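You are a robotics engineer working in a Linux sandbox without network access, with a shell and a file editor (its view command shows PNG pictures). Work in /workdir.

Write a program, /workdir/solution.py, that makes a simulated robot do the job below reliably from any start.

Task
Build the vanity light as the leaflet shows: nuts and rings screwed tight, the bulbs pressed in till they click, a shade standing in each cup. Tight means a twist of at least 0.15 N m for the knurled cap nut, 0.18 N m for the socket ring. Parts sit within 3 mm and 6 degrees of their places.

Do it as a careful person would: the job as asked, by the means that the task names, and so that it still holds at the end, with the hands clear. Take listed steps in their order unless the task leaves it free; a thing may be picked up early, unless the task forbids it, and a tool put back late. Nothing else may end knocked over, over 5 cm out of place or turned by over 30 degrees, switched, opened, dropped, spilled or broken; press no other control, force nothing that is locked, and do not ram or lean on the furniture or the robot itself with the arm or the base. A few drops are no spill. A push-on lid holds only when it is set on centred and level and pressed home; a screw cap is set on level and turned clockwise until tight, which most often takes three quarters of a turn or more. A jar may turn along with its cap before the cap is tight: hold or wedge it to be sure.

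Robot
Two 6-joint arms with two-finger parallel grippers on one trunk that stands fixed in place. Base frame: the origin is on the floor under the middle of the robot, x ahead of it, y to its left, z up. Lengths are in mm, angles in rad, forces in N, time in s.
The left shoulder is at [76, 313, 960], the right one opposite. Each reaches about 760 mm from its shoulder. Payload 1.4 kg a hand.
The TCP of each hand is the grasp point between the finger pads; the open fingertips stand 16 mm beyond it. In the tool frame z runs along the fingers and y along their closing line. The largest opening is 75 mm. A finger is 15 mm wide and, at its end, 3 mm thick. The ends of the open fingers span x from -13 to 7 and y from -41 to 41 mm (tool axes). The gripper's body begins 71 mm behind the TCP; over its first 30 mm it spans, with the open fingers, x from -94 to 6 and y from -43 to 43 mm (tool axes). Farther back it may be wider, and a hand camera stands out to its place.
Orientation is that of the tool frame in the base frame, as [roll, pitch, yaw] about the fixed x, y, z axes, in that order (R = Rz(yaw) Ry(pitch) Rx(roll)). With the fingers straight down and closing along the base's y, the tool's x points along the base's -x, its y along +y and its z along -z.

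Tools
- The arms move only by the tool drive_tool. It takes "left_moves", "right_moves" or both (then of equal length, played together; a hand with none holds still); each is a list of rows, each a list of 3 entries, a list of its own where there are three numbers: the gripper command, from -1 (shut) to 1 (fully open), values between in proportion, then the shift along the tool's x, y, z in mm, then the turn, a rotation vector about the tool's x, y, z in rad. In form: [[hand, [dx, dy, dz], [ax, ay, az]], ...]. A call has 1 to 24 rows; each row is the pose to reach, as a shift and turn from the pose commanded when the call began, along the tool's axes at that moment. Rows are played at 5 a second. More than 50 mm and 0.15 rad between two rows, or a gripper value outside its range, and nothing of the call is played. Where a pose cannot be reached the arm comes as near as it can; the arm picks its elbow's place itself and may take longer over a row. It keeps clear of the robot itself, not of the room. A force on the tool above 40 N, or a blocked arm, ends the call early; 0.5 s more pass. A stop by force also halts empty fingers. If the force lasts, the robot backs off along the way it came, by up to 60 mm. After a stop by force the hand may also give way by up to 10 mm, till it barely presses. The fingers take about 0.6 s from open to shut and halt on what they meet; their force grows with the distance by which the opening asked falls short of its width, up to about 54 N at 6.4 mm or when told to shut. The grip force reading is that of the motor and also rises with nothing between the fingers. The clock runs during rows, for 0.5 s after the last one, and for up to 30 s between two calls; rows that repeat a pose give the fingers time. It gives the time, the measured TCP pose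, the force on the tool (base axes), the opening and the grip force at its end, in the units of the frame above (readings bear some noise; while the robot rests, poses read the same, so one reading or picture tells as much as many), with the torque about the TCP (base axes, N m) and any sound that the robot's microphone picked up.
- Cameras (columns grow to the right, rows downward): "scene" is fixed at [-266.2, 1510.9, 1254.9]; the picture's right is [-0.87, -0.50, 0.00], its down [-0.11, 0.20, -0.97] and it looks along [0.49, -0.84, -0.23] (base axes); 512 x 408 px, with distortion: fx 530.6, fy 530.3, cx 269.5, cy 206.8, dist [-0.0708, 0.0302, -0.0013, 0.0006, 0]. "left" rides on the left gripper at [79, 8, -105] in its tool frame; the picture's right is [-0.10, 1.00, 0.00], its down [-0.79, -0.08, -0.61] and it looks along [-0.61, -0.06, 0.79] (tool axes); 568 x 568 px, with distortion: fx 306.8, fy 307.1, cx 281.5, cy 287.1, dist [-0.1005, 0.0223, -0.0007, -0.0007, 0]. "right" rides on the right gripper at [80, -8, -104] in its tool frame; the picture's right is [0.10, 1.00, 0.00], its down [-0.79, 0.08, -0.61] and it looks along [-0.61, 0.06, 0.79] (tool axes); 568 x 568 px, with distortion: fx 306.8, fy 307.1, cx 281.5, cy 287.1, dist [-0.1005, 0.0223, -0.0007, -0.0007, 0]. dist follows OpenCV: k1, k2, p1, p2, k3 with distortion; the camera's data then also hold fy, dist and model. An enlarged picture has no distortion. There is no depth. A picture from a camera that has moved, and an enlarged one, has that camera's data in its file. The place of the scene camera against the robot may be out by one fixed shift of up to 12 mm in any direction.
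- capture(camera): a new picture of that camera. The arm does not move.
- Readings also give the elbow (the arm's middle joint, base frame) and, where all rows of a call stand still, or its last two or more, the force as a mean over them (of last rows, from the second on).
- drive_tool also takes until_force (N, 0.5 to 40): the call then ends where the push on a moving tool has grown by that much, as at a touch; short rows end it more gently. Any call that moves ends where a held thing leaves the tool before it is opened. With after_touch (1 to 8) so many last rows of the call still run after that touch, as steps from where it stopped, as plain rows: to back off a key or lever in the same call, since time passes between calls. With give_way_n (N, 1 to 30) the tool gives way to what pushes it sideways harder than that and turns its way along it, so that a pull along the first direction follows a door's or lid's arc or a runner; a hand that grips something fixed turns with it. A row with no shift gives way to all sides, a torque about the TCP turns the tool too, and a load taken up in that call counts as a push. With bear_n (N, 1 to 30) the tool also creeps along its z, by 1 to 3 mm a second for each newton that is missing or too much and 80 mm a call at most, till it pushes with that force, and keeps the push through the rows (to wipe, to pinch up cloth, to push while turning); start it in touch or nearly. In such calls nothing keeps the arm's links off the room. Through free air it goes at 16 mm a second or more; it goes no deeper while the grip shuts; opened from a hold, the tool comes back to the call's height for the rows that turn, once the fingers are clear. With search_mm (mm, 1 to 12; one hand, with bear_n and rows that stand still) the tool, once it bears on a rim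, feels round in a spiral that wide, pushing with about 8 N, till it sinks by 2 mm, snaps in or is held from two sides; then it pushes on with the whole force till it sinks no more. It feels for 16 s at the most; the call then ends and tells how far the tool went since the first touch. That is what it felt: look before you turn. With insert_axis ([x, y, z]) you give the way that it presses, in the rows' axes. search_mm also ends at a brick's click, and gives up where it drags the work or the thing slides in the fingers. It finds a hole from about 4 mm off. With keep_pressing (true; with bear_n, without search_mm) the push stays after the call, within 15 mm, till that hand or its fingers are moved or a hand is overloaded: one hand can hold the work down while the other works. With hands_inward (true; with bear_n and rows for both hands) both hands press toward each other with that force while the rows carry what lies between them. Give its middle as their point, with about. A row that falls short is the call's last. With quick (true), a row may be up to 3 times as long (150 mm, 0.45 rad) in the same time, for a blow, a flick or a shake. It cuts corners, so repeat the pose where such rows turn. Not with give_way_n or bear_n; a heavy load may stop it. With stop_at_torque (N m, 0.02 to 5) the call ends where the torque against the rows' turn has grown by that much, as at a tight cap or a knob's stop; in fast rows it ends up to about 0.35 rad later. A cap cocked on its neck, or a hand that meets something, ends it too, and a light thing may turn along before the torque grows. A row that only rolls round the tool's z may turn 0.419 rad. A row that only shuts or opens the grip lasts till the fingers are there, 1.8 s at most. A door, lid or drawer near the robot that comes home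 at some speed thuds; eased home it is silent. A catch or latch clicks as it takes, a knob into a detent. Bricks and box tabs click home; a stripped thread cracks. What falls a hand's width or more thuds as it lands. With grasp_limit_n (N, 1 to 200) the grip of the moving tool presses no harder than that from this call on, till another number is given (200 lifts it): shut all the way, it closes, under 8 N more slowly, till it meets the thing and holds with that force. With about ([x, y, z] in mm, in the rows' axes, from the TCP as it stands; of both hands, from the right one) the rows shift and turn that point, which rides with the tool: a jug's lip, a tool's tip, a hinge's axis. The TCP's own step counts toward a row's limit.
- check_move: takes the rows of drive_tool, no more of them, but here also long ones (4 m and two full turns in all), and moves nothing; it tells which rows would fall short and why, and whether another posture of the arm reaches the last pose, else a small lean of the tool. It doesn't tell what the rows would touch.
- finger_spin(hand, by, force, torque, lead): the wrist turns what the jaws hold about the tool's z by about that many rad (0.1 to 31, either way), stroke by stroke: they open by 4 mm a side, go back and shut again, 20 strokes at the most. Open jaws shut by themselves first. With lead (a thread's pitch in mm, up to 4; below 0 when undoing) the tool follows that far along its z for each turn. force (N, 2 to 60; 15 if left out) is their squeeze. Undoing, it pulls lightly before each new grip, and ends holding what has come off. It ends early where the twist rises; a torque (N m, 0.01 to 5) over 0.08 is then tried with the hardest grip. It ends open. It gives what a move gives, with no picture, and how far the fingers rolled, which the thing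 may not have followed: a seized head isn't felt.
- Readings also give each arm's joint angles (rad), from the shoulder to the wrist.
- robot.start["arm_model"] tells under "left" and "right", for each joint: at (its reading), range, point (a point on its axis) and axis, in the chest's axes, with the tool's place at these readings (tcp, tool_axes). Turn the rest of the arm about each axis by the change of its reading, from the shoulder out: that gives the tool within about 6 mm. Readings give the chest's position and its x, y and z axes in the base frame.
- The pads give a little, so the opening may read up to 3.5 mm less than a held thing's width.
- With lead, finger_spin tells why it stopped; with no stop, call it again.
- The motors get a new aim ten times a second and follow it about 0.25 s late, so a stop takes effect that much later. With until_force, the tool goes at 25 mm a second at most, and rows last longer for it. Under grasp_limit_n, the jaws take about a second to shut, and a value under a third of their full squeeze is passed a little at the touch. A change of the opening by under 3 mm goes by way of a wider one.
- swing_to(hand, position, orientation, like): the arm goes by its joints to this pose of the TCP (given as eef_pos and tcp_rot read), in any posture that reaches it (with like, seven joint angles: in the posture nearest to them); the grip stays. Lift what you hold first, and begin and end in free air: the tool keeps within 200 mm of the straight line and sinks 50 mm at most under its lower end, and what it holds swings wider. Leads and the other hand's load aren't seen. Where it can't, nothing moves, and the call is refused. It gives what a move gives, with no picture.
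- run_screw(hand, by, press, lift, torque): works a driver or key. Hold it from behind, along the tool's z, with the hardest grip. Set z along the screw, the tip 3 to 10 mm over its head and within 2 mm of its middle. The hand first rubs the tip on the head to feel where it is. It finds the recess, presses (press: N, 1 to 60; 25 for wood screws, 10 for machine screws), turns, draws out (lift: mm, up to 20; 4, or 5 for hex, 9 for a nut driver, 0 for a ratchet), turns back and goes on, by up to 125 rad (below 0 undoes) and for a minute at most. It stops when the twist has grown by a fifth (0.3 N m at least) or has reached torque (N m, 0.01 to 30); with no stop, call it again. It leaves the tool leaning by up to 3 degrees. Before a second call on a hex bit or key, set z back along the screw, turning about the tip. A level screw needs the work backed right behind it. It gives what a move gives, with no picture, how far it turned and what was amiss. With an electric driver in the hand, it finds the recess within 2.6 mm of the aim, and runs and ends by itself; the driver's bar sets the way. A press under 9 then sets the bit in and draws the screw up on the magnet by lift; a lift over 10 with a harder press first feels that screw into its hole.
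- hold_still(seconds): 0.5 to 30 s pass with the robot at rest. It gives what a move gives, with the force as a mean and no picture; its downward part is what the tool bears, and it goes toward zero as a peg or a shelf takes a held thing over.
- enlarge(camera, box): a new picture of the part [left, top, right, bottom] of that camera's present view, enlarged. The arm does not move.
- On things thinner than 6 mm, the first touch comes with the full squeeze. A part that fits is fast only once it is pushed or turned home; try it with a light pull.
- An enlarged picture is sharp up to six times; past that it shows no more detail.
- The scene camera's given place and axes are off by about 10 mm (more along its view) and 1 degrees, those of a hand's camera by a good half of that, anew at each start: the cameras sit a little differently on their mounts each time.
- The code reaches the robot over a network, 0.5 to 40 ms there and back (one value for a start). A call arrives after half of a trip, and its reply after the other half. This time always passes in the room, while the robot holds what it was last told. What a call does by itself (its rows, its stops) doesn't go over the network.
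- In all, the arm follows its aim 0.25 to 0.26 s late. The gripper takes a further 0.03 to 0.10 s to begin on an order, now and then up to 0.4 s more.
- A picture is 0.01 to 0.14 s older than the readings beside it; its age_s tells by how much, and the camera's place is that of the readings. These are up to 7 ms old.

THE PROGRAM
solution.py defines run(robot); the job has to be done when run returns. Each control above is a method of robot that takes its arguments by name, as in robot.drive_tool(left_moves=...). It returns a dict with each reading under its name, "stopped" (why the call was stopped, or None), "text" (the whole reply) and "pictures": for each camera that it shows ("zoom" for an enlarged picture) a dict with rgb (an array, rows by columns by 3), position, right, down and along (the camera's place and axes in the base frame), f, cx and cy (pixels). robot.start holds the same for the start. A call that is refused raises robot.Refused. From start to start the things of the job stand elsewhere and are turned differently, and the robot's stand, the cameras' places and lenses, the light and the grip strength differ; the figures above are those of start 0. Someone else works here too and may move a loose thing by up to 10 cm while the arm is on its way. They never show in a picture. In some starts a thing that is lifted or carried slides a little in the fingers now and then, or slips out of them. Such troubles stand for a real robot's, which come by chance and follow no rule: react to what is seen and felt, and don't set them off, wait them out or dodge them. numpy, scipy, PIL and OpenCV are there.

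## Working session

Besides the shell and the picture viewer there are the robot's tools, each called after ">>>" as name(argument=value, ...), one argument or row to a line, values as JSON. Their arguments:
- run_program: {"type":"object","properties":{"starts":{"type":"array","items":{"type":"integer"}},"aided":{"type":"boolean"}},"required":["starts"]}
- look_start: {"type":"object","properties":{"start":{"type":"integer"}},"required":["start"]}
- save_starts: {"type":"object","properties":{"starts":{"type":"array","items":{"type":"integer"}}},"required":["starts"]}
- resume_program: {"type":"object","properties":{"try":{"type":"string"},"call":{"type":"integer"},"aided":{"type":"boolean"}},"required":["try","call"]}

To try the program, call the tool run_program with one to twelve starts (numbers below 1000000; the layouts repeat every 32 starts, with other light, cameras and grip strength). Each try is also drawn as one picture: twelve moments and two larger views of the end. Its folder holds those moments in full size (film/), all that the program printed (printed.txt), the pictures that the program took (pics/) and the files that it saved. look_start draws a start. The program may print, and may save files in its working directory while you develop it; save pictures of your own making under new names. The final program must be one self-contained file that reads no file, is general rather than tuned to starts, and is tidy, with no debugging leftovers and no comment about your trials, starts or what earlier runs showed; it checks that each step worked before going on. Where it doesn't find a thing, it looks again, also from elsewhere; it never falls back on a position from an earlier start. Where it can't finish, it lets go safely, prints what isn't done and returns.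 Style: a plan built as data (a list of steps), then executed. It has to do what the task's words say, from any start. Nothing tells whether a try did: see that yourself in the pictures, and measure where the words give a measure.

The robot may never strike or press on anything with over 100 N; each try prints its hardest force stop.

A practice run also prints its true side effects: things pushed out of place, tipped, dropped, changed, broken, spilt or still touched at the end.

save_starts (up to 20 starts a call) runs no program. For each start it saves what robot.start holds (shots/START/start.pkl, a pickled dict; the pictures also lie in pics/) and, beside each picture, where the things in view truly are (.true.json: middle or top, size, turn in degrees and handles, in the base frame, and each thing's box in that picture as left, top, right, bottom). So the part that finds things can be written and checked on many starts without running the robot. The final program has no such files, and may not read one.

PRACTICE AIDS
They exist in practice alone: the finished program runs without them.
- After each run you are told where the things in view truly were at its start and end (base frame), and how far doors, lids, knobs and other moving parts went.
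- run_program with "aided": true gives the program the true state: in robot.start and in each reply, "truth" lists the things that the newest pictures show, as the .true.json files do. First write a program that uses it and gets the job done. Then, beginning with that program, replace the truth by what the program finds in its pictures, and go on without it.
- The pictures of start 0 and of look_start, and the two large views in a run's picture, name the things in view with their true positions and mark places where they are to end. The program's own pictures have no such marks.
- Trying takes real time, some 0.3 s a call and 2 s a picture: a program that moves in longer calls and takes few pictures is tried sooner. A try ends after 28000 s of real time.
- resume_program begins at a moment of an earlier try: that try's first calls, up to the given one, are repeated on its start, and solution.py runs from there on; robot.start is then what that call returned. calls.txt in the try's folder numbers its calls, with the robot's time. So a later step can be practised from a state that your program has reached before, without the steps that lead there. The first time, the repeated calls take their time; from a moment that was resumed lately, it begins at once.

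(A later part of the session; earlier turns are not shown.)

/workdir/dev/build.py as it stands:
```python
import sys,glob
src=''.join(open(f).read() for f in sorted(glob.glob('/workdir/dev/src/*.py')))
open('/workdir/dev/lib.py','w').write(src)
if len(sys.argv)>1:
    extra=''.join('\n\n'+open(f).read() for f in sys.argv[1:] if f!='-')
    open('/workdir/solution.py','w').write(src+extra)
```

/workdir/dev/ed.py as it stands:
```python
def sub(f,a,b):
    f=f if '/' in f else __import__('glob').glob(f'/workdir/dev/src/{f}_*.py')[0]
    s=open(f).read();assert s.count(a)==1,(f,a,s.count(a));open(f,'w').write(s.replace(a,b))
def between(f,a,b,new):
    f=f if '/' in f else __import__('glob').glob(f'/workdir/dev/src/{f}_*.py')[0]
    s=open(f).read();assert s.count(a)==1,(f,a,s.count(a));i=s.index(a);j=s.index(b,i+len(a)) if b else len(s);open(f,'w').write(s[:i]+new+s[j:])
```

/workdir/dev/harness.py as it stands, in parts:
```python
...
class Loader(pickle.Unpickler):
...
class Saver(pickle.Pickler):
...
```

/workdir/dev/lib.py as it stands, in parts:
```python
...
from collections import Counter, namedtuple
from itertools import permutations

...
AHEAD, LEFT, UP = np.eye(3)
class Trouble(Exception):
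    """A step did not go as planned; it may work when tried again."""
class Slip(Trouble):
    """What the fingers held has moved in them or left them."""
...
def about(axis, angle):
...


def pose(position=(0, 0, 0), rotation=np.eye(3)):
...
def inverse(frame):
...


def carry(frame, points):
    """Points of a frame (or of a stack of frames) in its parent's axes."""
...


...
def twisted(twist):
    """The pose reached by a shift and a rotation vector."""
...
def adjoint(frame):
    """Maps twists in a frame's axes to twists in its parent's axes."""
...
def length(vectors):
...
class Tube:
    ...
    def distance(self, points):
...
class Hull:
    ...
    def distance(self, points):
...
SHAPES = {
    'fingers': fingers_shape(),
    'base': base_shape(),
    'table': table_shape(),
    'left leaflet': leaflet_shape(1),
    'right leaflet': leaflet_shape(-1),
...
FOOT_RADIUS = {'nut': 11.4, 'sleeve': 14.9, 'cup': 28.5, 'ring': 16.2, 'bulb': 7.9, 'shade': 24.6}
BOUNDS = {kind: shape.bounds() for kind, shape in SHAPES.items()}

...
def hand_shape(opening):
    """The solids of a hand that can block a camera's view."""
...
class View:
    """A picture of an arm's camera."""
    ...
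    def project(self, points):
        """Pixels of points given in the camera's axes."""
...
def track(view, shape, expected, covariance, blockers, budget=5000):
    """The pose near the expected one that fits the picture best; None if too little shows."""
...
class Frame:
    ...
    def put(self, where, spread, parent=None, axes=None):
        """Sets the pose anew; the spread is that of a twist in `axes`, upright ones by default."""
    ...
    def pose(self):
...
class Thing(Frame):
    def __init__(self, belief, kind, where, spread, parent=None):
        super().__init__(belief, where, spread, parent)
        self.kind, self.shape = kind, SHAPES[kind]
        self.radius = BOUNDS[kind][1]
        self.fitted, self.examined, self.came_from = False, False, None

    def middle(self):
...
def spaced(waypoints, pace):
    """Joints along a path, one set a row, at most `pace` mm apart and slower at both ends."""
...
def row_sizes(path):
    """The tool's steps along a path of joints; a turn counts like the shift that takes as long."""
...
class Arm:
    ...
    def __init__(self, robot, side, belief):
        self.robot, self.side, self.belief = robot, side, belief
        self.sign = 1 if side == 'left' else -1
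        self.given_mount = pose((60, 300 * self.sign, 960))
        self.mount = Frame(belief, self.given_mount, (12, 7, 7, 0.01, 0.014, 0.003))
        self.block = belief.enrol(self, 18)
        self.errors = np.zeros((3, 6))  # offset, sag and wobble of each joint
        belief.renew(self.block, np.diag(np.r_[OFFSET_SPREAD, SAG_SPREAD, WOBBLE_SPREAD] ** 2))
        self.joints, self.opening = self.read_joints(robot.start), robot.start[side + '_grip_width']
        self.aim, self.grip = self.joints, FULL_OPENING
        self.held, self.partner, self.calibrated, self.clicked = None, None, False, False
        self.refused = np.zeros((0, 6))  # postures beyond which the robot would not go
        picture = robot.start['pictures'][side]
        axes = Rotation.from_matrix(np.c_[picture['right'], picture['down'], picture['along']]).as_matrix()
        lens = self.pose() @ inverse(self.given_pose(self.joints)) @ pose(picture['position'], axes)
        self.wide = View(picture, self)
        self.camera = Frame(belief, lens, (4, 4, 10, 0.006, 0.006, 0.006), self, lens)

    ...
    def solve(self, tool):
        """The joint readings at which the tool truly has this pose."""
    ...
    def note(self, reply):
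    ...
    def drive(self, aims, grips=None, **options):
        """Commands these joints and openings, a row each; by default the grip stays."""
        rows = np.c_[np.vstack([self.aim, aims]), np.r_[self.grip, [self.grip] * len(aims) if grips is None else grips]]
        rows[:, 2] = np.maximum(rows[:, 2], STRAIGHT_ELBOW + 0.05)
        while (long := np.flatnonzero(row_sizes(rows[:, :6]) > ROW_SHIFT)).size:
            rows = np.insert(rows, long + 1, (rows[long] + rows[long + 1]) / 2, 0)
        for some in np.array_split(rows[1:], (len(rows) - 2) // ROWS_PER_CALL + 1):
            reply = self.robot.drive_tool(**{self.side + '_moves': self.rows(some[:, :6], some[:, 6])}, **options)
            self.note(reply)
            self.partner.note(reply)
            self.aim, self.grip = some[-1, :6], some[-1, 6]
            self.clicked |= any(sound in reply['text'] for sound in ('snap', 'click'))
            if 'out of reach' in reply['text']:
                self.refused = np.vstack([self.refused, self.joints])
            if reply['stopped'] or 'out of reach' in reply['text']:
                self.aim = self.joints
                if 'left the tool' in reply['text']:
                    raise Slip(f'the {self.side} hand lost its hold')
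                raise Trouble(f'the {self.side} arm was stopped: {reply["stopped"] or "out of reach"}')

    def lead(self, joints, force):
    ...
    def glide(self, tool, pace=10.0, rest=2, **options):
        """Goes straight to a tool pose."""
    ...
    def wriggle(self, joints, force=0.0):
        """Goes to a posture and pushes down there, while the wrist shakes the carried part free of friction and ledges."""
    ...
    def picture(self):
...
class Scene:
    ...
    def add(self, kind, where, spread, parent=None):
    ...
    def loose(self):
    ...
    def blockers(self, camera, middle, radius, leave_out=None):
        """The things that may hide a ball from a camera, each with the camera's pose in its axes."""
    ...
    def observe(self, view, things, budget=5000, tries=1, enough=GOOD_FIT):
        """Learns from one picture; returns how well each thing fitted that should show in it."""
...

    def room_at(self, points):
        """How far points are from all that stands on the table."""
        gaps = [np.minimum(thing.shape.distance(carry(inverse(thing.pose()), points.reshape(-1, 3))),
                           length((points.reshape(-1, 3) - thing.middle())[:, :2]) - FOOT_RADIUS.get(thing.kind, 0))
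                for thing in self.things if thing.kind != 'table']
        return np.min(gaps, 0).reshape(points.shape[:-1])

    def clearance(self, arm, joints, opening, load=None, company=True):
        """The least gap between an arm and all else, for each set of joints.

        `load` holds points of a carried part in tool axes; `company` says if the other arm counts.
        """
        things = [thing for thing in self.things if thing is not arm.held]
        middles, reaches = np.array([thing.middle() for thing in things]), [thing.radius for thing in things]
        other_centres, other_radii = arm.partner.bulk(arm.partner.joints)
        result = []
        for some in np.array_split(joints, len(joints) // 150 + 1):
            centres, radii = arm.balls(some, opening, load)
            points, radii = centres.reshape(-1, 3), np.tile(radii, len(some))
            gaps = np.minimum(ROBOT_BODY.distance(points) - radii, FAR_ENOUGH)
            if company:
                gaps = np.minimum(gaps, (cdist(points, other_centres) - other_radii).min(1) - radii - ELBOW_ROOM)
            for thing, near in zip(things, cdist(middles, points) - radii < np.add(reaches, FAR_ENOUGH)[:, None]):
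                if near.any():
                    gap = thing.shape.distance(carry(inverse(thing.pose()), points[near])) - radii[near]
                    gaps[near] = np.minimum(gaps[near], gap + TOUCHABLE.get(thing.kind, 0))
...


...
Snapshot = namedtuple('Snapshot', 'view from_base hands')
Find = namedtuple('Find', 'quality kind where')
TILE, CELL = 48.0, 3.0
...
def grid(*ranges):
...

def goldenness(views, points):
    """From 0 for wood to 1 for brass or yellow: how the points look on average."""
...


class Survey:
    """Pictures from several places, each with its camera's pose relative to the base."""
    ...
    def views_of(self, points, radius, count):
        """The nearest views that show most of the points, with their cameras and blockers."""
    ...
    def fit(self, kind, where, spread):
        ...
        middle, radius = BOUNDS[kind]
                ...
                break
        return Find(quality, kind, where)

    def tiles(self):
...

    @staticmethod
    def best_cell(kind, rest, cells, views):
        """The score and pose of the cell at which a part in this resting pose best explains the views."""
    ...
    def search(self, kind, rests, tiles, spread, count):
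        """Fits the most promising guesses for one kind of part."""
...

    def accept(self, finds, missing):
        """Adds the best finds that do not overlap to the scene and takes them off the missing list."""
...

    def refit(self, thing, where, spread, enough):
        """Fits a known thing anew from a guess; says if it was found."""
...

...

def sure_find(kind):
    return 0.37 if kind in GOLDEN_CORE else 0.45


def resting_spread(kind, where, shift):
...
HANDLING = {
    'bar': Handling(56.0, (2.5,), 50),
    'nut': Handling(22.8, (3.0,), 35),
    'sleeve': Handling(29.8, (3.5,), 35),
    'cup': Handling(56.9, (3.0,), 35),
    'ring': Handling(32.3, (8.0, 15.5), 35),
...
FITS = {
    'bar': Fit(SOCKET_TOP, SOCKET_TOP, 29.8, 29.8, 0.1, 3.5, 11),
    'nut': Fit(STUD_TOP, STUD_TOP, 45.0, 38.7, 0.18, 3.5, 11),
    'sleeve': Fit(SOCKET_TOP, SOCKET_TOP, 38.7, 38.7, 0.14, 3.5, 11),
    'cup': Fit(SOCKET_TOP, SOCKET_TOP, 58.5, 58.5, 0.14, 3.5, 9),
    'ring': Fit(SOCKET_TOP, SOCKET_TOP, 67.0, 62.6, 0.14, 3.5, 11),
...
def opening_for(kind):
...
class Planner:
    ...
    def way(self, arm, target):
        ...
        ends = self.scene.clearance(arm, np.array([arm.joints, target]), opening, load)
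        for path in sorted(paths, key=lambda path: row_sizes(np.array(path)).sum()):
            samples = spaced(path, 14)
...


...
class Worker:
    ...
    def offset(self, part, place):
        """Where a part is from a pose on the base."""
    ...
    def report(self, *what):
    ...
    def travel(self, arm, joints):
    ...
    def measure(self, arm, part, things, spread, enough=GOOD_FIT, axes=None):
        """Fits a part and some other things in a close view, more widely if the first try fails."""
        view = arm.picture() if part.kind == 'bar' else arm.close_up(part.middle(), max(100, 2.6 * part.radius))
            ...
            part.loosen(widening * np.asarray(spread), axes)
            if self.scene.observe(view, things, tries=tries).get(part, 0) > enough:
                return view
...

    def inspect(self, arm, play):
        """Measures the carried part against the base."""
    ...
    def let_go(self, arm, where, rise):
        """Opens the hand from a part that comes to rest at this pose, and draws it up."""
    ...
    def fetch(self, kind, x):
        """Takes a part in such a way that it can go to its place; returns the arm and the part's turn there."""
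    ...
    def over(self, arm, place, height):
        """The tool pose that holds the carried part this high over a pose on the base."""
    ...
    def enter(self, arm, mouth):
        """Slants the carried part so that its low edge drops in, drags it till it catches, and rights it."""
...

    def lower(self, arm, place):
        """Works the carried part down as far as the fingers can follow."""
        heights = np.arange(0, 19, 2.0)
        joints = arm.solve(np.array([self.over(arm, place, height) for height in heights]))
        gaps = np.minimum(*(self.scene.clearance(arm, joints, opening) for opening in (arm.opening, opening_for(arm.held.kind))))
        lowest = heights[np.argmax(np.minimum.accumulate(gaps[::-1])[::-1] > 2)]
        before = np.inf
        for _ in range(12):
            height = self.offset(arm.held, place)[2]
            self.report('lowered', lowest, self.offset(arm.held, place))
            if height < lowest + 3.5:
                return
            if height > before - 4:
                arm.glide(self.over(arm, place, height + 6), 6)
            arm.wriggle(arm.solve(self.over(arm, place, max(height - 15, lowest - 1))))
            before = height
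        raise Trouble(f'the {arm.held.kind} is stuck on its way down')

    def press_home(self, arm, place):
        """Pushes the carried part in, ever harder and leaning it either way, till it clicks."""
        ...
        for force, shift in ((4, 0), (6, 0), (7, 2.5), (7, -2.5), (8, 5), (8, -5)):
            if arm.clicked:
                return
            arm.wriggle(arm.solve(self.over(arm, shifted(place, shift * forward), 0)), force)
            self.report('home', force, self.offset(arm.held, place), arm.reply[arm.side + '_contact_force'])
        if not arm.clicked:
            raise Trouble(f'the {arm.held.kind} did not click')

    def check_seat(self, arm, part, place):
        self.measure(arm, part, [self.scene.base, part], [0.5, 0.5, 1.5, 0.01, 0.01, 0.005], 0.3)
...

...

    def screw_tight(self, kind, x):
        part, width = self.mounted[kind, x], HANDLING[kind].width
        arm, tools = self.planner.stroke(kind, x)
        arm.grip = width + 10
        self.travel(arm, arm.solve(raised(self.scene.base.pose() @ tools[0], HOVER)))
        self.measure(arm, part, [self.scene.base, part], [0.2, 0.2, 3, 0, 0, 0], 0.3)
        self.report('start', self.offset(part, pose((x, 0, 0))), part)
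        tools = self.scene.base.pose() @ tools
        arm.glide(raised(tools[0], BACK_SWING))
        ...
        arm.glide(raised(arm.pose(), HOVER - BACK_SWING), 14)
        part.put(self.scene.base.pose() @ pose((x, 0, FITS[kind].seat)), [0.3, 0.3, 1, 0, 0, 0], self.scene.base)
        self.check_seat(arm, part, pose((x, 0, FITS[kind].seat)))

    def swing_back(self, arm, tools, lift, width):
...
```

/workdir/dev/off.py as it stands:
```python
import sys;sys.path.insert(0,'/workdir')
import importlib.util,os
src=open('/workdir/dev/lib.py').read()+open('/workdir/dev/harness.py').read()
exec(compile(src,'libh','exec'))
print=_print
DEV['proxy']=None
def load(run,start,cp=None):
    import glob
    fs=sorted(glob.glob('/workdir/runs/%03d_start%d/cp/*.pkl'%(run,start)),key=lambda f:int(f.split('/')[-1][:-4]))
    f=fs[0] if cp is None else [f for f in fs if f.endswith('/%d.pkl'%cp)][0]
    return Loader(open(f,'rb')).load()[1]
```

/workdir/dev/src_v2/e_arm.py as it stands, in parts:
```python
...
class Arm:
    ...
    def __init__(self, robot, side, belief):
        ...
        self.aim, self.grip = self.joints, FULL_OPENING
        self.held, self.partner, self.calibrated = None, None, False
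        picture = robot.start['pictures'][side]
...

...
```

```bash
cd /workdir; W=300 dev/lg 28 32 | sed 's/asked \[[^]]*\]//; s/F \[.*//'
```

```text
 1 1.6 mv r 3 at [301 -450 1026]  err [1 -12 -10 2 -0 1] [0.8 -0.2 5.6] lag [-5 -15 -9 -17 11 10] 
 2 2.7 grip l (30,) 30.10 0.10
 3 4.7 mv l 6 at [449 200 927]  err [-0 3 8 -7 2 -1] [-0.5 0.3 -3 ] lag [-4 18 5 -8 9 12] 
 4 7.2 mv l 9 at [561 102 961]  err [3 0 -3 2 1 -1] [0.9 1.7 0.9] lag [-8 21 -16 -17 -12 -10] 
 5 9.8 mv l 9 at [399 300 984]  err [-2 -4 -12 14 6 3] [-0.6 0.2 4.4] lag [6 -23 25 1 5 8] 
 6 11.9 mv l 7 at [521 148 941]  err [-2 2 -5 -3 -2 -5] [1 -1.7 0.6] lag [-2 19 -14 -12 13 16] 
 7 15.3 mv l 13 at [298 448 1023]  err [-4 -12 -1 9 3 4] [-1.9 -2.2 3.4] lag [9 -15 14 6 -14 -15] 
 8 16.0 SYNC left [-2 0 1 -1 -0 -2] 0.70 30.10 _joint angles: [-0.541 0.024 0.0 1.599 1.318 1.466 -0.534]|right_elbow: [83.1 -313.8 1227.2]|chest position: [-0.0 -0.0 960.0]|chest axes: [[1.0 0.0 0.0] [0.0 1.0 0.0] [0.0 0.0 1.0]]
 9 18.8 mv l 10 at [451 199 929]  err [0 5 -4 0 -3 -1] [0.7 -0.6 -0.7] lag [-5 16 17 -15 14 12] 
 10 21.1 mv l 8 at [560 101 962]  err [2 -4 1 1 -3 -2] [-0.1 0.6 1.8] lag [-6 25 -20 -16 -8 -9] 
 11 23.7 mv l 9 at [397 300 981]  err [-2 -10 8 4 2 3] [-3 -0.5 1.3] lag [7 -17 5 11 9 8] 
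 12 25.8 mv l 7 at [520 148 939]  err [-3 -1 9 -12 -2 -3] [0.1 -1.9 -1.5] lag [-1 22 -28 -3 13 14] 
 13 29.2 mv l 13 at [297 447 1022]  err [-4 -19 11 2 5 10] [-3.1 -2.7 2.4] lag [8 -8 2 13 -16 -21] 
 13 29.2 spoil
 14 31.9 mv l 10 at [467 198 928]  err [15 71 -92 26 -21 13] [17.1 -2.5 -2.1] lag [-20 -50 105 -41 32 -2] 
 15 34.5 mv l 9 at [587 102 976]  err [26 81 -174 57 -13 14] [27.2 2.2 15.7] lag [-31 -60 155 -72 2 -25] 
 16 37.0 mv l 9 at [419 299 986]  err [12 53 -89 10 -25 23] [19.2 -0.8 5.6] lag [-7 -80 102 5 36 -12] 
 17 39.4 mv l 7 at [547 147 954]  err [21 102 -220 82 -19 6] [27 -2.9 14 ] lag [-25 -81 201 -97 30 5] 
 18 42.8 mv l 13 at [316 445 1021]  err [-22 34 -39 -11 -25 56] [16.4 -5.1 0.8] lag [26 -61 52 26 14 -67] 
 19 43.5 SYNC left [-1 1 -0 -0 -1 -4] 0.70 30.10 _joint angles: [-0.543 0.021 0.0 1.595 1.316 1.466 -0.534]|right_elbow: [82.1 -314.1 1224.2]|chest position: [-0.0 -0.0 960.0]|chest axes: [[1.0 0.0 0.0] [0.0 1.0 0.0] [0.0 0.0 1.0]]
 20 46.3 mv l 10 at [451 200 930]  err [3 5 -6 3 -4 -4] [1 0.5 -0.3] lag [-8 16 19 -18 15 15] 
 21 48.8 mv l 9 at [559 102 961]  err [3 -9 10 -3 2 2] [-0.8 2.1 1.3] lag [-7 30 -29 -12 -13 -13] 
 22 51.4 mv l 9 at [397 300 982]  err [-2 -13 7 6 3 0] [-3.3 -0.1 2.5] lag [6 -14 6 9 8 11] 
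 23 53.5 mv l 7 at [520 148 941]  err [-2 -3 2 -6 -3 -3] [0.4 -1.5 1.2] lag [-3 24 -21 -9 14 14] 
 24 57.0 mv l 13 at [298 449 1023]  err [0 -12 0 7 1 2] [-2.3 -1.3 3 ] lag [4 -15 13 8 -12 -13] 
 24 57.0 right before
 25 59.7 mv r 10 at [449 -199 929]  err [2 -1 5 -3 2 4] [-0.9 0.6 -1 ] lag [3 22 8 -12 -13 -15] 
 26 62.1 mv r 8 at [561 -101 962]  err [-2 2 -8 4 0 -0] [1.3 -0.8 1.6] lag [7 19 -11 -19 11 11] 
 27 64.6 mv r 9 at [398 -301 982]  err [0 -10 5 2 -5 -1] [-1.9 -0.5 1.8] lag [-5 -17 8 13 -6 -10] 
 28 66.8 mv r 7 at [521 -148 940]  err [3 1 -0 -6 4 6] [0.7 2.5 0.1] lag [1 20 -19 -9 -15 -17] 
 29 70.1 mv r 13 at [299 -450 1022]  err [-4 -10 3 -0 1 -4] [-1.4 -0 2 ] lag [-0 -17 10 15 10 15] 
 29 70.1 stop left
 30 71.1 TEXT drive_tool stopped in row 1 (left hand): the force on the tool changed by as much as was asked; the commanded pose now lies on the row's line as far along as the tool got stopped in row 1 (left hand): the force on the tool changed by as much as was asked; the commanded pose now lies on
 30 71.1 the left arm was stopped: stopped in row 1 (left hand): the force on the tool changed by as much as was asked; the commanded pose now lies on the row's line as far along as the tool got
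 30 71.1 right after
 31 73.9 mv r 10 at [454 -206 921]  err [-15 26 -1 -14 -3 16] [4 -6.3 -8.9] lag [19 -5 14 -1 -8 -27] 
 32 76.4 mv r 9 at [571 -107 958]  err [-17 28 -34 -1 -4 7] [10.9 -6.9 -1.8] lag [22 -7 15 -14 15 4] 
 33 79.0 mv r 9 at [405 -307 978]  err [-12 17 -13 -8 -15 3] [5.3 -6.8 -1.9] lag [8 -44 26 23 4 -14] 
 34 81.1 mv r 7 at [529 -154 936]  err [-14 25 -24 -11 -1 15] [8.8 -4.4 -3.7] lag [18 -4 5 -4 -10 -26] 
 35 84.5 mv r 13 at [302 -453 1021]  err [-2 6 -8 -9 -8 -13] [2.5 -3.3 0.7] lag [-2 -33 21 24 19 24] 
 36 85.2 SYNC right [-0 0 0 -0 0 3] 0.70 74.90 _joint angles: [-0.543 0.044 0.0 1.602 1.312 1.477 -0.522]|right_elbow: [90.0 -317.9 1224.1]|chest position: [-0.0 -0.0 960.0]|chest axes: [[1.0 0.0 0.0] [0.0 1.0 0.0] [0.0 0.0 1.0]]
 37 88.1 mv r 10 at [447 -199 925]  err [5 5 10 0 1 0] [-3.4 1.3 -5 ] lag [-0 16 3 -15 -12 -11] 
 38 90.7 mv r 9 at [560 -99 962]  err [1 0 -8 5 -1 -5] [0.3 0.9 2.1] lag [3 21 -11 -20 12 16] 
 39 93.2 mv r 9 at [400 -299 983]  err [4 -1 -8 7 -5 -2] [0.2 0.7 2.6] lag [-9 -26 21 8 -6 -9] 
 40 95.4 mv r 7 at [521 -146 941]  err [6 2 -3 -5 2 -0] [0.7 3.9 0.5] lag [-2 19 -16 -10 -13 -11] 
 41 98.7 mv r 13 at [295 -449 1021]  err [-6 -21 17 -1 0 -0] [-4.6 1 1.1] lag [1 -6 -4 16 11 11] 
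 41 98.7 left after
 42 101.5 mv l 10 at [447 200 925]  err [-0 5 11 -2 -2 1] [-2.9 0.4 -5 ] lag [-4 16 2 -13 13 10] 
 43 104.0 mv l 9 at [561 102 962]  err [4 -2 -5 5 -1 -2] [0.7 2 2.2] lag [-9 23 -14 -20 -10 -9] 
 44 106.6 mv l 9 at [400 301 982]  err [1 -6 0 -0 2 4] [-0.1 0.5 1.9] lag [4 -21 13 15 9 7] 
 45 108.9 mv l 7 at [521 148 943]  err [-1 -3 -5 -1 -4 -0] [0.9 -1.7 2.7] lag [-3 24 -14 -14 15 11] 
 46 112.3 mv l 13 at [298 448 1023]  err [-1 -14 4 2 1 8] [-1.6 -1.5 2.8] lag [6 -13 9 13 -12 -19] 
```

```bash
cd /workdir; W=260 dev/lg 27 0 202 232 'CHECKP'| cut -c1-170; grep -n "no clear" runs/027_start0/log.txt
```

```text
 202 374.5 see r wide bas0.79
 202 374.5 >> missing [] 
 202 374.5 scene ['base(585,15,740)' 'shade(513,-199,740)' 'shade(376,-214,740)' 'cup(557,296,739)' 'shade(482,-289,740)' 'cup(431,270,739)' 'cup(725,305,739)' 'sleeve(45
 202 374.5 fetch bar 0.0
 202 374.5 >> choice left 6.18 22.92 [-4.04 -2.65 7.11] 
 202 374.5 pick left bar(323,-36,739) 
 203 382.4 mv r 11 at [302 -450 1021] asked [-673 -544 344 376 -103 3] err [2 4 -10 1 3 3] [2.3 -0.3 1.6] lag [-6 -31 23 14 -14 8] F [3.2 -1.9 1.1] w 74.80
 204 386.9 mv l 18 at [304 -32 888] asked [-1578 230 359 -974 199 -117] err [-5 7 -4 8 2 0] [-2 -0.3 -2 ] lag [1 14 17 -23 9 -11] F [0.4 1.3 2.2] w 72.00
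 204 386.9 check_around left 
 205 386.9 see l wide bas0.71 sha0.76 sha0.75 sha0.55 rin0.72 rin0.32 bul0.60 bul0.59 bar0.79
 206 389.0 mv l 4 at [304 -31 782] asked [4 233 167 -411 -1 0] err [-3 5 -2 10 1 3] [-2 1.3 -2.3] lag [7 16 15 -25 -12 -3] F [0.7 -0.7 2.4] w 72.00
 207 389.0 see l wide bar0.73
 208 391.0 mv l 5 at [321 -37 754] asked [38 114 -18 -126 -19 -31] err [-8 -1 -1 -4 3 -0] [-1.5 -2.8 1.1] lag [12 22 -18 -11 -14 -11] F [-1.4 3.1 2.0] w 72.00
 209 391.0 see l wide bar0.78
 211 396.1 mv l 3 at [319 -33 747] asked [0 16 0 0 0 0] err [-2 -0 -0 -0 -0 0] [-0.6 -0.9 0.3] lag [2 21 -3 0 0 -0] F [-0.5 1.3 1.4] w 72.00
 211 396.1 >> grasp [2.36 0.85 -0.32 -0.15 -0.07 0.27] 
 212 397.5 grip l (0 50) 53.90 53.80
 213 399.3 mv l 4 at [305 -32 786] asked [-36 -133 21 116 18 31] err [1 -4 1 5 -2 3] [-0.4 0.7 0.8] lag [-6 -32 6 -7 20 5] F [3.5 -3.8 -4.3] w 53.90
 214 399.3 see l wide bas0.68 bar0.83
 214 399.3 PRINT put on the bar at +0 mm: the left arm has no clear way
 214 399.3 withdraw left
 215 404.8 mv l 21 at [304 -30 1057] asked [2 -290 -773 1065 -1 -2] err [3 -5 10 -2 -5 -7] [-0.3 1.6 -1.2] lag [2 17 -37 -0 1 -7] F [-3.1 5.3 -5.4] w 53.90
 215 404.8 set_down left
 216 408.7 mv l 12 at [317 -31 776] asked [24 339 774 -1133 1 -23] err [-4 -4 -2 -3 -2 -4] [-0.1 -3.2 2.6] lag [8 16 -23 0 -3 -10] F [-2.5 1.7 -0.1] w 53.90
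 217 408.7 see l wide bas0.71 sha0.60 rin0.75 rin0.35 bul0.54
 218 408.7 see l wide bas0.76 bar0.80
 219 410.9 mv l 4 at [317 -30 754] asked [5 68 11 -86 6 6] err [-4 -3 6 -3 3 6] [-1.8 0.2 -0 ] lag [9 15 2 -30 14 2] F [0.9 -1.1 0.9] w 53.90
 220 412.2 mv l 3 at [315 -28 748] asked [0 18 0 0 0 0] err [-2 -2 -1 1 0 -2] [-0.1 -1 1 ] lag [2 14 -8 -19 7 -1] F [-1.7 0.9 2.3] w 53.90
 220 412.2 let_go left 40.0
 222 415.1 mv l 4 at [299 -27 787] asked [-38 -136 21 119 20 33] err [-0 -8 2 8 1 3] [-0.6 1 1.7] lag [-4 -19 11 7 10 8] F [3.4 -3.1 -2.3] w 72.00
 223 419.8 mv l 19 at [300 450 1025] asked [1595 -426 -574 1391 -226 102] err [1 -9 -9 3 -1 1] [0.3 0.2 4.6] lag [4 -18 -10 12 -10 10] F [1.1 0.4 -1.4] w 72.00
 223 419.8 withdraw right
 224 420.6 grip r (88.8,) 74.80 0.10
 224 420.6 take_stock 
 225 424.1 mv l 13 at [385 87 1013] asked [-1126 127 -45 -392 141 606] err [-5 2 -5 -2 5 3] [0.8 -1.9 1.3] lag [0 19 -14 -13 6 8] F [-2.9 2.9 -2.2] w 74.70
 226 424.1 see l wide bas0.72
 227 426.8 mv l 8 at [499 139 966] asked [288 464 -495 227 -372 -879] err [-1 -1 3 -1 0 5] [-0.5 -0.3 -0.2] lag [5 22 -22 16 -11 -16] F [-6.9 2.6 -3.1] w 74.70
 228 426.8 see l wide bas0.77
 229 430.5 mv l 13 at [469 67 929] asked [-246 19 99 -136 559 1406] err [2 0 11 -6 -3 -3] [-0.7 1.2 -3.1] lag [-7 21 2 -9 14 14] F [-2.5 2.8 1.1] w 74.70
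 230 430.5 see l wide bas0.73
 231 433.6 mv l 10 at [475 80 922] asked [111 -248 495 -547 -445 -905] err [-4 -1 -6 8 4 0] [-0.7 -1.1 1.6] lag [9 -26 19 -23 -15 -11] F [5.1 -3.1 0.6] w 74.70
 232 433.6 see l wide bas0.74
252: 214  399.3 PRINT put on the bar at +0 mm: the left arm has no clear way
```

```bash
cd /workdir/dev; cp -r src src_v4; cat > _e.py <<'E'
from ed import *
# resync
sub('e','''                self.aim = self.joints
                if 'left the tool' in reply['text']:
                    raise Slip(f'the {self.side} hand lost its hold')
                raise Trouble(f'the {self.side} arm was stopped: {reply["stopped"] or "out of reach"}')
''','''                self.catch_up()
                self.partner.catch_up()
                if 'left the tool' in reply['text']:
                    raise Slip(f'the {self.side} hand lost its hold')
                raise Trouble(f'the {self.side} arm was stopped: {reply["stopped"] or "out of reach"}')

    def catch_up(self):
        """Commands the arm to just where it is, as a stop leaves the commanded pose unknown."""
        self.aim = self.joints
        position, orientation, angles = (list(self.reply[f'{self.side}_{name}']) for name in ('eef_pos', 'tcp_rot', 'joint angles'))
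        with suppress(self.robot.Refused):
            self.note(self.robot.swing_to(hand=self.side, position=position, orientation=orientation, like=angles))
''')
sub('a','from itertools import permutations','from contextlib import suppress\nfrom itertools import permutations')
# way
between('h','        for path in sorted(paths, key=lambda path: row_sizes(np.array(path)).sum()):',None,'''        paths.sort(key=lambda path: row_sizes(np.array(path)).sum())
        for room, path in product((20, 10, 4), paths):
            samples = spaced(path, 14)
            gone = np.cumsum(row_sizes(np.vstack([arm.joints, samples])))
            needed = np.minimum(room, np.minimum(ends[0] + room / 200 * gone, ends[1] + room / 200 * (gone[-1] - gone)) - 4)
            if all((self.scene.clearance(arm, samples[first::3], opening, load) > needed[first::3]).all()
                   for first in range(min(3, len(samples)))):
                return path[1:]
        return None
''')
sub('a','from itertools import permutations','from itertools import permutations, product')
# measure
sub('i','''        """Fits a part and some other things in a close view, more widely if the first try fails."""''',
'''        """Fits a part and some other things in a close view, more widely if the first try fails; a hidden part passes."""''')
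sub('i','if self.scene.observe(view, things, tries=tries).get(part, 0) > enough:','if self.scene.observe(view, things, tries=tries).get(part, tries == 1) > enough:')
# lower
between('i','    def lower(self, arm, place):','    def press_home','''    def lower(self, arm, place):
        """Works the carried part down as far as the fingers can follow; let go there, it slides home."""
        heights = np.arange(0, 25, 2.0)
        joints = arm.solve(np.array([self.over(arm, place, height) for height in heights]))
        gaps = np.minimum(*(self.scene.clearance(arm, joints, opening) for opening in (arm.opening, opening_for(arm.held.kind))))
        lowest, before = max(heights[gaps < 2] + 2, default=0), np.inf
        for _ in range(12):
            height = self.offset(arm.held, place)[2]
            stuck = height > before - 4
            self.report('lowered', lowest, self.offset(arm.held, place))
            if height < lowest + (9 if stuck else 3.5):
                return
            if stuck:
                arm.glide(self.over(arm, place, height + 6), 6)
            arm.wriggle(arm.solve(self.over(arm, place, max(height - 15, lowest - 1))))
            before = height
        raise Trouble(f'the {arm.held.kind} is stuck on its way down')

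''')
between('i','    def check_seat(self, arm, part, place):','    def screw_tight','''    def in_place(self, part, x, lowest, highest):
        """Whether a part stands upright at its place, with its foot between two heights; a bulb must have clicked."""
        where = inverse(self.scene.base.pose()) @ part.pose()
        foot = where[2, 3] - (2 * BOUNDS[part.kind][0][2] if part.kind in TWO_WAY and where[2, 2] < 0 else 0)
        upright = (abs(where[2, 2]) if part.kind in TWO_WAY else where[2, 2]) > 0.99
        play = 5 if part.kind == 'bulb' else 2.5
        self.report('seat', where[:2, 3] - [x, 0], foot - lowest, part)
        return (length(where[:2, 3] - [x, 0]) < 3.5 and lowest - play < foot < highest + play and upright
                and (part.clicked or part.kind != 'bulb'))

    def check_seat(self, arm, part, x, lowest, highest):
        """Looks at a part on the lamp, and counts it as mounted only if it is in place."""
        part.fitted = False
        self.mounted.pop((part.kind, x), None)
        self.measure(arm, part, [self.scene.base, part], [0.5, 0.5, 1.5 + (highest - lowest) / 3, 0.01, 0.01, 0.005], 0.3)
        if not self.in_place(part, x, lowest, highest):
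            raise Trouble(f'the {part.kind} does not sit in its place')
        part.fitted, self.mounted[part.kind, x] = True, part

    def put_on(self, kind, x):
        fit = FITS[kind]
        for part in self.scene.loose():
            if part.kind == kind and self.in_place(part, x, fit.seat, fit.rest):
                part.put(self.scene.base.pose() @ pose((x, 0, fit.rest)), [0.5, 0.5, 1, 0, 0, 0.01], self.scene.base)
                part.fitted, self.mounted[kind, x] = True, part
                return
        arm, spin = self.fetch(kind, x)
        part = arm.held
        clear, mouth, rest = (pose((x, 0, height)) @ spin for height in fit[:3])
        self.travel(arm, arm.solve(self.over(arm, clear, 18)))
        if kind != 'bar':
            self.scene.observe(arm.picture(), [self.scene.base])
        self.inspect(arm, 2)
        if fit.clear > fit.mouth:
            arm.glide(self.over(arm, mouth, 22))
        part.clicked = False
        self.enter(arm, mouth)
        if kind == 'bulb':
            self.press_home(arm, rest)
        else:
            self.lower(arm, rest)
        self.let_go(arm, self.scene.base.pose() @ rest, fit.clear + 12 - fit.rest)
        self.check_seat(arm, part, x, fit.rest, fit.rest)

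''')
sub('i','''        part, width = self.mounted[kind, x], HANDLING[kind].width
''','''        if (kind, x) not in self.mounted:
            self.put_on(kind, x)
        part, width, fit = self.mounted[kind, x], HANDLING[kind].width, FITS[kind]
''')
sub('i','''        self.measure(arm, part, [self.scene.base, part], [0.2, 0.2, 3, 0, 0, 0], 0.3)
        self.report('start', self.offset(part, pose((x, 0, 0))), part)
''','''        self.check_seat(arm, part, x, fit.seat, fit.rest + 1.5)
''')
sub('i','''        part.put(self.scene.base.pose() @ pose((x, 0, FITS[kind].seat)), [0.3, 0.3, 1, 0, 0, 0], self.scene.base)
        self.check_seat(arm, part, pose((x, 0, FITS[kind].seat)))
''','''        part.put(self.scene.base.pose() @ pose((x, 0, fit.seat)), [0.3, 0.3, 1, 0, 0, 0], self.scene.base)
        self.check_seat(arm, part, x, fit.seat, fit.seat)
''')
sub('i','''            if arm.clicked:
                return''','''            if arm.held.clicked:
                return''')
sub('i','''        if not arm.clicked:
''','''        if not arm.held.clicked:
''')
sub('e','''            self.clicked |= any(sound in reply['text'] for sound in ('snap', 'click'))
''','''            if self.held:
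                self.held.clicked |= any(sound in reply['text'] for sound in ('snap', 'click'))
                self.held.clicked &= 'heard: pop' not in reply['text']
''')
sub('e','self.held, self.partner, self.calibrated, self.clicked = None, None, False, False','self.held, self.partner, self.calibrated = None, None, False')
sub('d','self.fitted, self.examined, self.came_from = False, False, None','self.fitted, self.examined, self.clicked, self.came_from = False, False, False, None')
sub('b',"BOUNDS = {kind","TWO_WAY = ('sleeve', 'ring', 'shade')  # these look the same upside down\nBOUNDS = {kind")
E
python3 _e.py; python3 build.py; ls /workdir/runs/027_start6/pics | sed -n '1,3p;400,403p'; ls /workdir/runs/027_start6/cp; cat /workdir/runs/027_start6/pics/672_*.json | head -c 700
```

```text
000_left.json
000_left.png
000_right.json
696_zoom.png
700_zoom.json
700_zoom.png
703_zoom.json
143.pkl
166.pkl
283.pkl
308.pkl
334.pkl
361.pkl
388.pkl
40.pkl
412.pkl
489.pkl
513.pkl
547.pkl
573.pkl
613.pkl
65.pkl
87.pklcat: '/workdir/runs/027_start6/pics/672_*.json': No such file or directory
```

```bash
cd /workdir/dev; cat > _e.py <<'E'
from ed import *
sub('i','''        foot = where[2, 3] - (2 * BOUNDS[part.kind][0][2] if part.kind in TWO_WAY and where[2, 2] < 0 else 0)
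        upright = (abs(where[2, 2]) if part.kind in TWO_WAY else where[2, 2]) > 0.99
''','')
sub('i','''        self.report('seat', where[:2, 3] - [x, 0], foot - lowest, part)
        return (length(where[:2, 3] - [x, 0]) < 3.5 and lowest - play < foot < highest + play and upright
''','''        self.report('seat', where[:3, 3] - [x, 0, lowest], part)
        return (length(where[:2, 3] - [x, 0]) < 3.5 and lowest - play < where[2, 3] < highest + play and where[2, 2] > 0.99
''')
sub('g','''        return Find(quality, kind, where)
''','''        if kind in TWO_WAY and where[:3, 2] @ (UP - AHEAD) < 0:
            where = where @ pose(2 * BOUNDS[kind][0], about(AHEAD, np.pi))
        return Find(quality, kind, where)
''')
sub('i','''            if self.scene.observe(view, things, tries=tries).get(part, tries == 1) > enough:
                return view
''','''            fits = self.scene.observe(view, things, tries=tries)
            if fits.get(part, 0) > enough or (part not in fits and tries == 1):
                return view
''')
E
python3 _e.py; python3 build.py; cd /workdir/runs/027_start6; ls pics/*.png | wc -l; ls pics/*.png | sort -t/ -k2 -n | tail -130 | tr '\n' ' ' | sed 's/pics.//g; s/.png//g'; grep -c capture calls.txt; cat pics/700_zoom.json | head -c 600
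```

```text
328
804_right 806_right 809_left 811_left 813_left 816_left 818_left 820_left 823_left 826_left 829_right 831_right 833_right 835_right 837_right 839_right 842_right 845_right 847_right 848_zoom 850_zoom 852_zoom 859_left 861_left 863_left 865_left 867_left 869_left 871_left 873_left 875_left 878_right 880_right 882_right 884_right 886_right 888_right 890_right 892_right 894_right 897_left 899_left 901_left 903_left 905_left 907_left 909_left 912_left 914_left 917_right 919_right 921_right 923_right 925_right 927_right 929_right 931_right 933_right 936_left 938_left 940_left 942_left 944_left 946_left 948_left 950_left 952_left 955_right 957_right 959_right 961_right 964_right 966_right 968_right 970_right 972_right 977_left 979_left 981_left 983_left 985_left 987_left 989_left 991_left 993_left 996_right 998_right 1000_right 1002_right 1004_right 1006_right 1008_right 1010_right 1012_right 1016_left 1018_left 1020_left 1022_left 1024_left 1026_left 1028_left 1030_left 1032_left 1035_right 1037_right 1039_right 1041_right 1043_right 1045_right 1047_right 1049_right 1051_right 1054_left 1056_left 1058_left 1060_left 1062_left 1064_left 1066_left 1068_left 1070_left 1073_right 1075_right 1077_right 1079_right 1082_right 1084_right 1086_right 1088_right 1090_right 229
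{"position": [456.6, -141.0, 906.7], "right": [-0.449, 0.8912, -0.0636], "down": [0.3115, 0.2229, 0.9237], "along": [0.8375, 0.395, -0.3777], "f": 696.0, "cx": 279.8, "cy": 387.6, "age_s": 0.109}
```

```bash
cd /workdir/dev; cat > r1.py <<'E'
exec(open('/workdir/dev/off.py').read())
import glob,json
from PIL import Image
def rebuild(run,start,cp,lo,hi):
    w=load(run,start,cp);s=w.scene;sv=Survey(s)
    for f in sorted(glob.glob('/workdir/runs/%03d_start%d/pics/*.png'%(run,start)),key=lambda f:int(os.path.basename(f).split('_')[0])):
        n,side=os.path.basename(f)[:-4].split('_')
        if not lo<=int(n)<=hi or side not in('left','right'): continue
        p=json.load(open(f[:-3]+'json'));p['rgb']=np.array(Image.open(f).convert('RGB'))
        arm=s.arms[side=='right'];v=View(p,arm)
        cam=pose(p['position'],Rotation.from_matrix(np.c_[p['right'],p['down'],p['along']]).as_matrix())
        pic0=json.load(open(os.path.dirname(f)+'/000_%s.json'%side))
        best=None
        root=adjoint(inverse(s.base.pose())@cam)*np.array([8,8,8,.05,.05,.05])
        hand=[(hand_shape(75),arm.camera.anchor)]
        rng=np.random.default_rng(0)
        for k in range(12):
            e=inverse(cam)@s.base.pose()@twisted(root@rng.normal(size=6)*(k>0))
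            c=s.base.pose()@inverse(e)
            t=track(v,s.base.shape,e,root@root.T/2,hand+s.blockers(c,s.base.middle(),190,s.base),10000)
            if t:
                c=s.base.pose()@inverse(t.pose);t=track(v,s.base.shape,t.pose,root@root.T/50,hand+s.blockers(c,s.base.middle(),190,s.base),10000)
            if t and (not best or t.quality>best.quality): best=t
            if best and best.quality>.6: break
        if best and best.quality>.5:
            v.fields.clear();v.wood=.35
            sv.snapshots.append(Snapshot(v,inverse(best.pose),hand))
        print(n,side,best and round(best.quality,2),end='; ')
    return w,sv
if __name__=='__main__':
    w,sv=rebuild(27,6,613,1016,1051)
    Saver(open('r1.pkl','wb')).dump((w,[(a,b,c) for a,b,c in sv.snapshots]))
    ims=[]
    for v,fb,_ in sv.snapshots:
        p=v.project(carry(inverse(fb),np.array([120,16,90.])))
        if (p>40).all() and (p<528).all(): x,y=p.astype(int);ims.append(cv2.resize(v.rgb[y-40:y+40,x-40:x+40],(200,200),interpolation=cv2.INTER_CUBIC))
    ims=(ims+[0*ims[0]]*12)[:12];Image.fromarray(np.vstack([np.hstack(ims[:6]),np.hstack(ims[6:])])).save('/workdir/view/m.png')
E
python3 r1.py
```

```text
1016 left 0.64; 1018 left 0.64; 1020 left 0.66; 1022 left 0.62; 1024 left 0.67; 1026 left 0.66; 1028 left 0.64; 1030 left 0.38; 1032 left 0.57; 1035 right 0.61; 1037 right 0.63; 1039 right 0.65; 1041 right 0.7; 1043 right 0.58; 1045 right 0.7; 1047 right 0.59; 1049 right 0.33; 1051 right 0.46; 
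```

View /workdir/view/m.png

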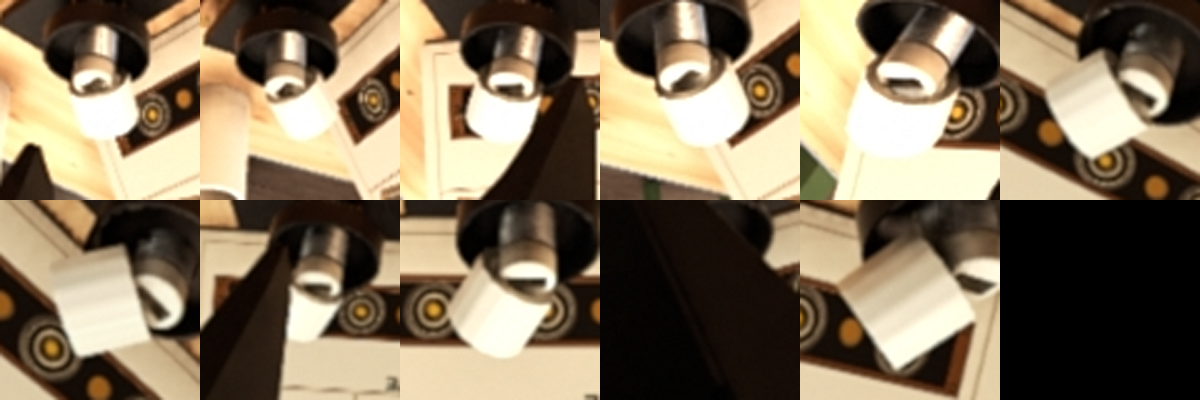

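```bash
cd /workdir/dev; cat > _e.py <<'E'
from ed import *
between('f','    def room_at(self, points):','    def clearance','''    def gap_at(self, points):
        """How far points are from the solids on the table."""
        gaps = [thing.shape.distance(carry(inverse(thing.pose()), points.reshape(-1, 3)))
                for thing in self.things if thing is not self.table]
        return np.min(gaps, 0).reshape(points.shape[:-1])

    def room_at(self, points):
        """Like `gap_at`, but all the space in and over a part counts as taken."""
        gaps = [length((points - thing.middle())[..., :2]) - FOOT_RADIUS[thing.kind]
                for thing in self.things if thing.kind in FOOT_RADIUS]
        return np.min([self.gap_at(points)] + gaps, 0)

''')
sub('g','''def goldenness(''','''def perched_poses(kind):
    """A part in all attitudes, with its middle at the origin."""
    tilts = np.arange(0, 1.6 if kind in TWO_WAY else 3.2, np.pi / 8)
    return [pose(rotation=about(UP, yaw) @ about(LEFT, tilt)) @ pose(-BOUNDS[kind][0])
            for tilt in tilts for yaw in np.linspace(0, 2 * np.pi, int(1 + 15 * np.sin(tilt)), endpoint=False)]


def goldenness(''')
sub('g','''    @staticmethod
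    def best_cell(''','''    def perches(self, kind):
        """Like `tiles`, but cubes of the space in which a part would touch the lamp or what is next to it."""
        across = np.arange(0, TILE, CELL + 1)
        cube = np.c_[tuple(grid(across, across, across))]
        found = []
        for corner in zip(*grid(np.arange(-216, 216, TILE), np.arange(-120, 72, TILE), np.arange(6, 150, TILE))):
            cells = carry(self.scene.base.pose(), cube + corner)
            gaps = self.scene.gap_at(cells)
            near, outside = gaps < BOUNDS[kind][1], gaps > 5
            views = self.views_of(cells[near & outside][::7], TILE, 6) if (near & outside).any() else []
            if views:
                found.append((cells[near], views))
        return found

    @staticmethod
    def best_cell(''')
between('g','    def accept(self, finds, missing):','    def refit','''    def has_room(self, kind, where):
        """Whether a part can be here: on something, not in it, and not where a similar part is."""
        middle, radius = BOUNDS[kind]
        skin = carry(where, SHAPES[kind].skin())
        twins = [thing for thing in self.scene.things
                 if 0.7 < thing.radius / radius < 1.4 and length(thing.middle() - carry(where, middle)) < 9]
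        gap = min(self.scene.gap_at(skin).min(), skin[:, 2].min() - self.scene.base.pose()[2, 3])
        return not twins and -4 < gap < 4

    def accept(self, finds, missing):
        """Adds the best finds that do not overlap to the scene and takes them off the missing list."""
        for quality, kind, where in sorted(finds, key=lambda find: -find.quality):
            if kind in missing and quality > sure_find(kind) and self.has_room(kind, where):
                missing.remove(kind)
                self.scene.add(kind, where, resting_spread(kind, where, 1.2), self.scene.base)

''')
sub('g','''

def sure_find(kind):''','''
    def find_perched(self, missing):
        """Looks for parts that have fallen onto the lamp or lean on something."""
        for kind in sorted(set(missing) & set(FOOT_RADIUS)):
            self.accept(self.search(kind, perched_poses(kind), self.perches(kind), np.repeat([2.5, 0.2], 3), 20), missing)


def sure_find(kind):''')
E
python3 _e.py; python3 build.py; cat > r2.py <<'E'
exec(open('/workdir/dev/off.py').read())
w,sn=Loader(open('r1.pkl','rb')).load();s=w.scene;sv=Survey(s);sv.snapshots=[Snapshot(*x) for x in sn]
for t in s.loose():
    if t.kind=='ring': print('loose ring',t.pose()[:3,3].round())
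print({k:v.kind for k,v in w.mounted.items()}.keys())
s.things.remove([t for t in s.loose() if t.kind=='ring'][0])
for kind in sys.argv[1:]:
    t0=time.process_time();P=sv.perches(kind);print(len(P),sum(len(c) for c,_ in P),time.process_time()-t0)
    F=sv.search(kind,perched_poses(kind),P,np.repeat([2.5,0.2],3),20);print(time.process_time()-t0)
    for i,f in sorted(enumerate(F),key=lambda f:-f[1].quality)[:6]: print(kind,i,round(f.quality,2),(carry(f.where,BOUNDS[kind][0])-s.base.pose()[:3,3]).round(),f.where[:3,2].round(2),sv.has_room(kind,f.where))
E
python3 r2.py ring sleeve & python3 r2.py nut cup bulb; wait
```

```text
loose ring [ 439. -197.  740.]
dict_keys([('bar', 0.0), ('nut', -55.0), ('nut', 55.0), ('sleeve', 0.0), ('sleeve', -110.0), ('sleeve', 110.0), ('cup', 0.0), ('cup', -110.0), ('cup', 110.0), ('ring', 0.0), ('ring', -110.0)])
76 55625 0.890342509
36.798836187
ring 1 0.59 [  17. -120.   89.] [-0.79  0.49 -0.36] True
ring 11 0.53 [-0. -1. 77.] [-0.07  0.13  0.99] False
ring 19 0.5 [ 27. -44.  30.] [-0.73 -0.02 -0.68] False
ring 9 0.43 [-85. -62.   6.] [-0.85 -0.   -0.53] False
ring 3 0.4 [-92.  61.   8.] [-0.97 -0.01 -0.25] False
ring 2 0.35 [ 73. -57.  21.] [ 0.68  0.01  0.73] False
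69 49306 0.8301057990000018
32.561311839999995
sleeve 3 0.75 [ 23.  48.  28.] [-0.78 -0.01 -0.62] False
sleeve 16 0.51 [   2.  108.   77.] [ 0.12  0.08  0.99] False
sleeve 0 0.5 [-1.  0. 80.] [-0.08  0.02  1.  ] False
sleeve 10 0.42 [  9. -60.  37.] [-0.59  0.52  0.62] False
sleeve 13 0.41 [-1.  2. 83.] [-0.2  -0.15  0.97] False
sleeve 19 0.41 [  9. -59.  37.] [-0.59  0.49  0.63] False
loose ring [ 439. -197.  740.]
dict_keys([('bar', 0.0), ('nut', -55.0), ('nut', 55.0), ('sleeve', 0.0), ('sleeve', -110.0), ('sleeve', 110.0), ('cup', 0.0), ('cup', -110.0), ('cup', 110.0), ('ring', 0.0), ('ring', -110.0)])
61 39839 0.766622984
18.280561534
nut 4 0.57 [-0. 56. 44.] [-0.77  0.64 -0.02] False
nut 10 0.54 [  1. -56.  48.] [-0.56 -0.42  0.71] False
nut 9 0.52 [-0. 55. 47.] [-0.57  0.37  0.74] False
nut 16 0.52 [  7.  51.  43.] [ 0.63 -0.43 -0.65] False
nut 8 0.51 [  1.  54.  43.] [ 0.37 -0.14 -0.92] False
nut 2 0.5 [  1. -55.  48.] [-0.57 -0.35  0.74] False
84 76120 0.9487854849999984
82.546400277
cup 16 0.45 [-30.   1.  12.] [-0.91 -0.01 -0.41] False
cup 2 0.42 [ -27. -129.    7.] [-0.92 -0.   -0.39] False
cup 10 0.37 [ -34. -111.   23.] [-0.92 -0.01 -0.39] False
cup 5 0.29 [-31.  58.  14.] [-0.86  0.05 -0.51] False
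cup 7 0.28 [  58. -144.   -2.] [ 0.76  0.01  0.64] False
cup 3 0.27 [-4. -2. 88.] [ 0.67 -0.11 -0.74] True
82 71230 0.9440833289999944
26.331502982999993
bulb 8 0.36 [-1. 56. 56.] [-0.6   0.13  0.79] False
bulb 0 0.29 [  2. -54.  53.] [-0.76  0.03  0.64] False
bulb 6 0.28 [  0. -54.  55.] [-0.57 -0.21  0.79] False
bulb 5 0.28 [  8.  56.  41.] [-0.72 -0.24  0.65] False
bulb 4 0.28 [-0. 55. 55.] [-0.64  0.06  0.77] False
bulb 17 0.24 [ -5. -56.  61.] [-0.72 -0.26  0.64] False
```

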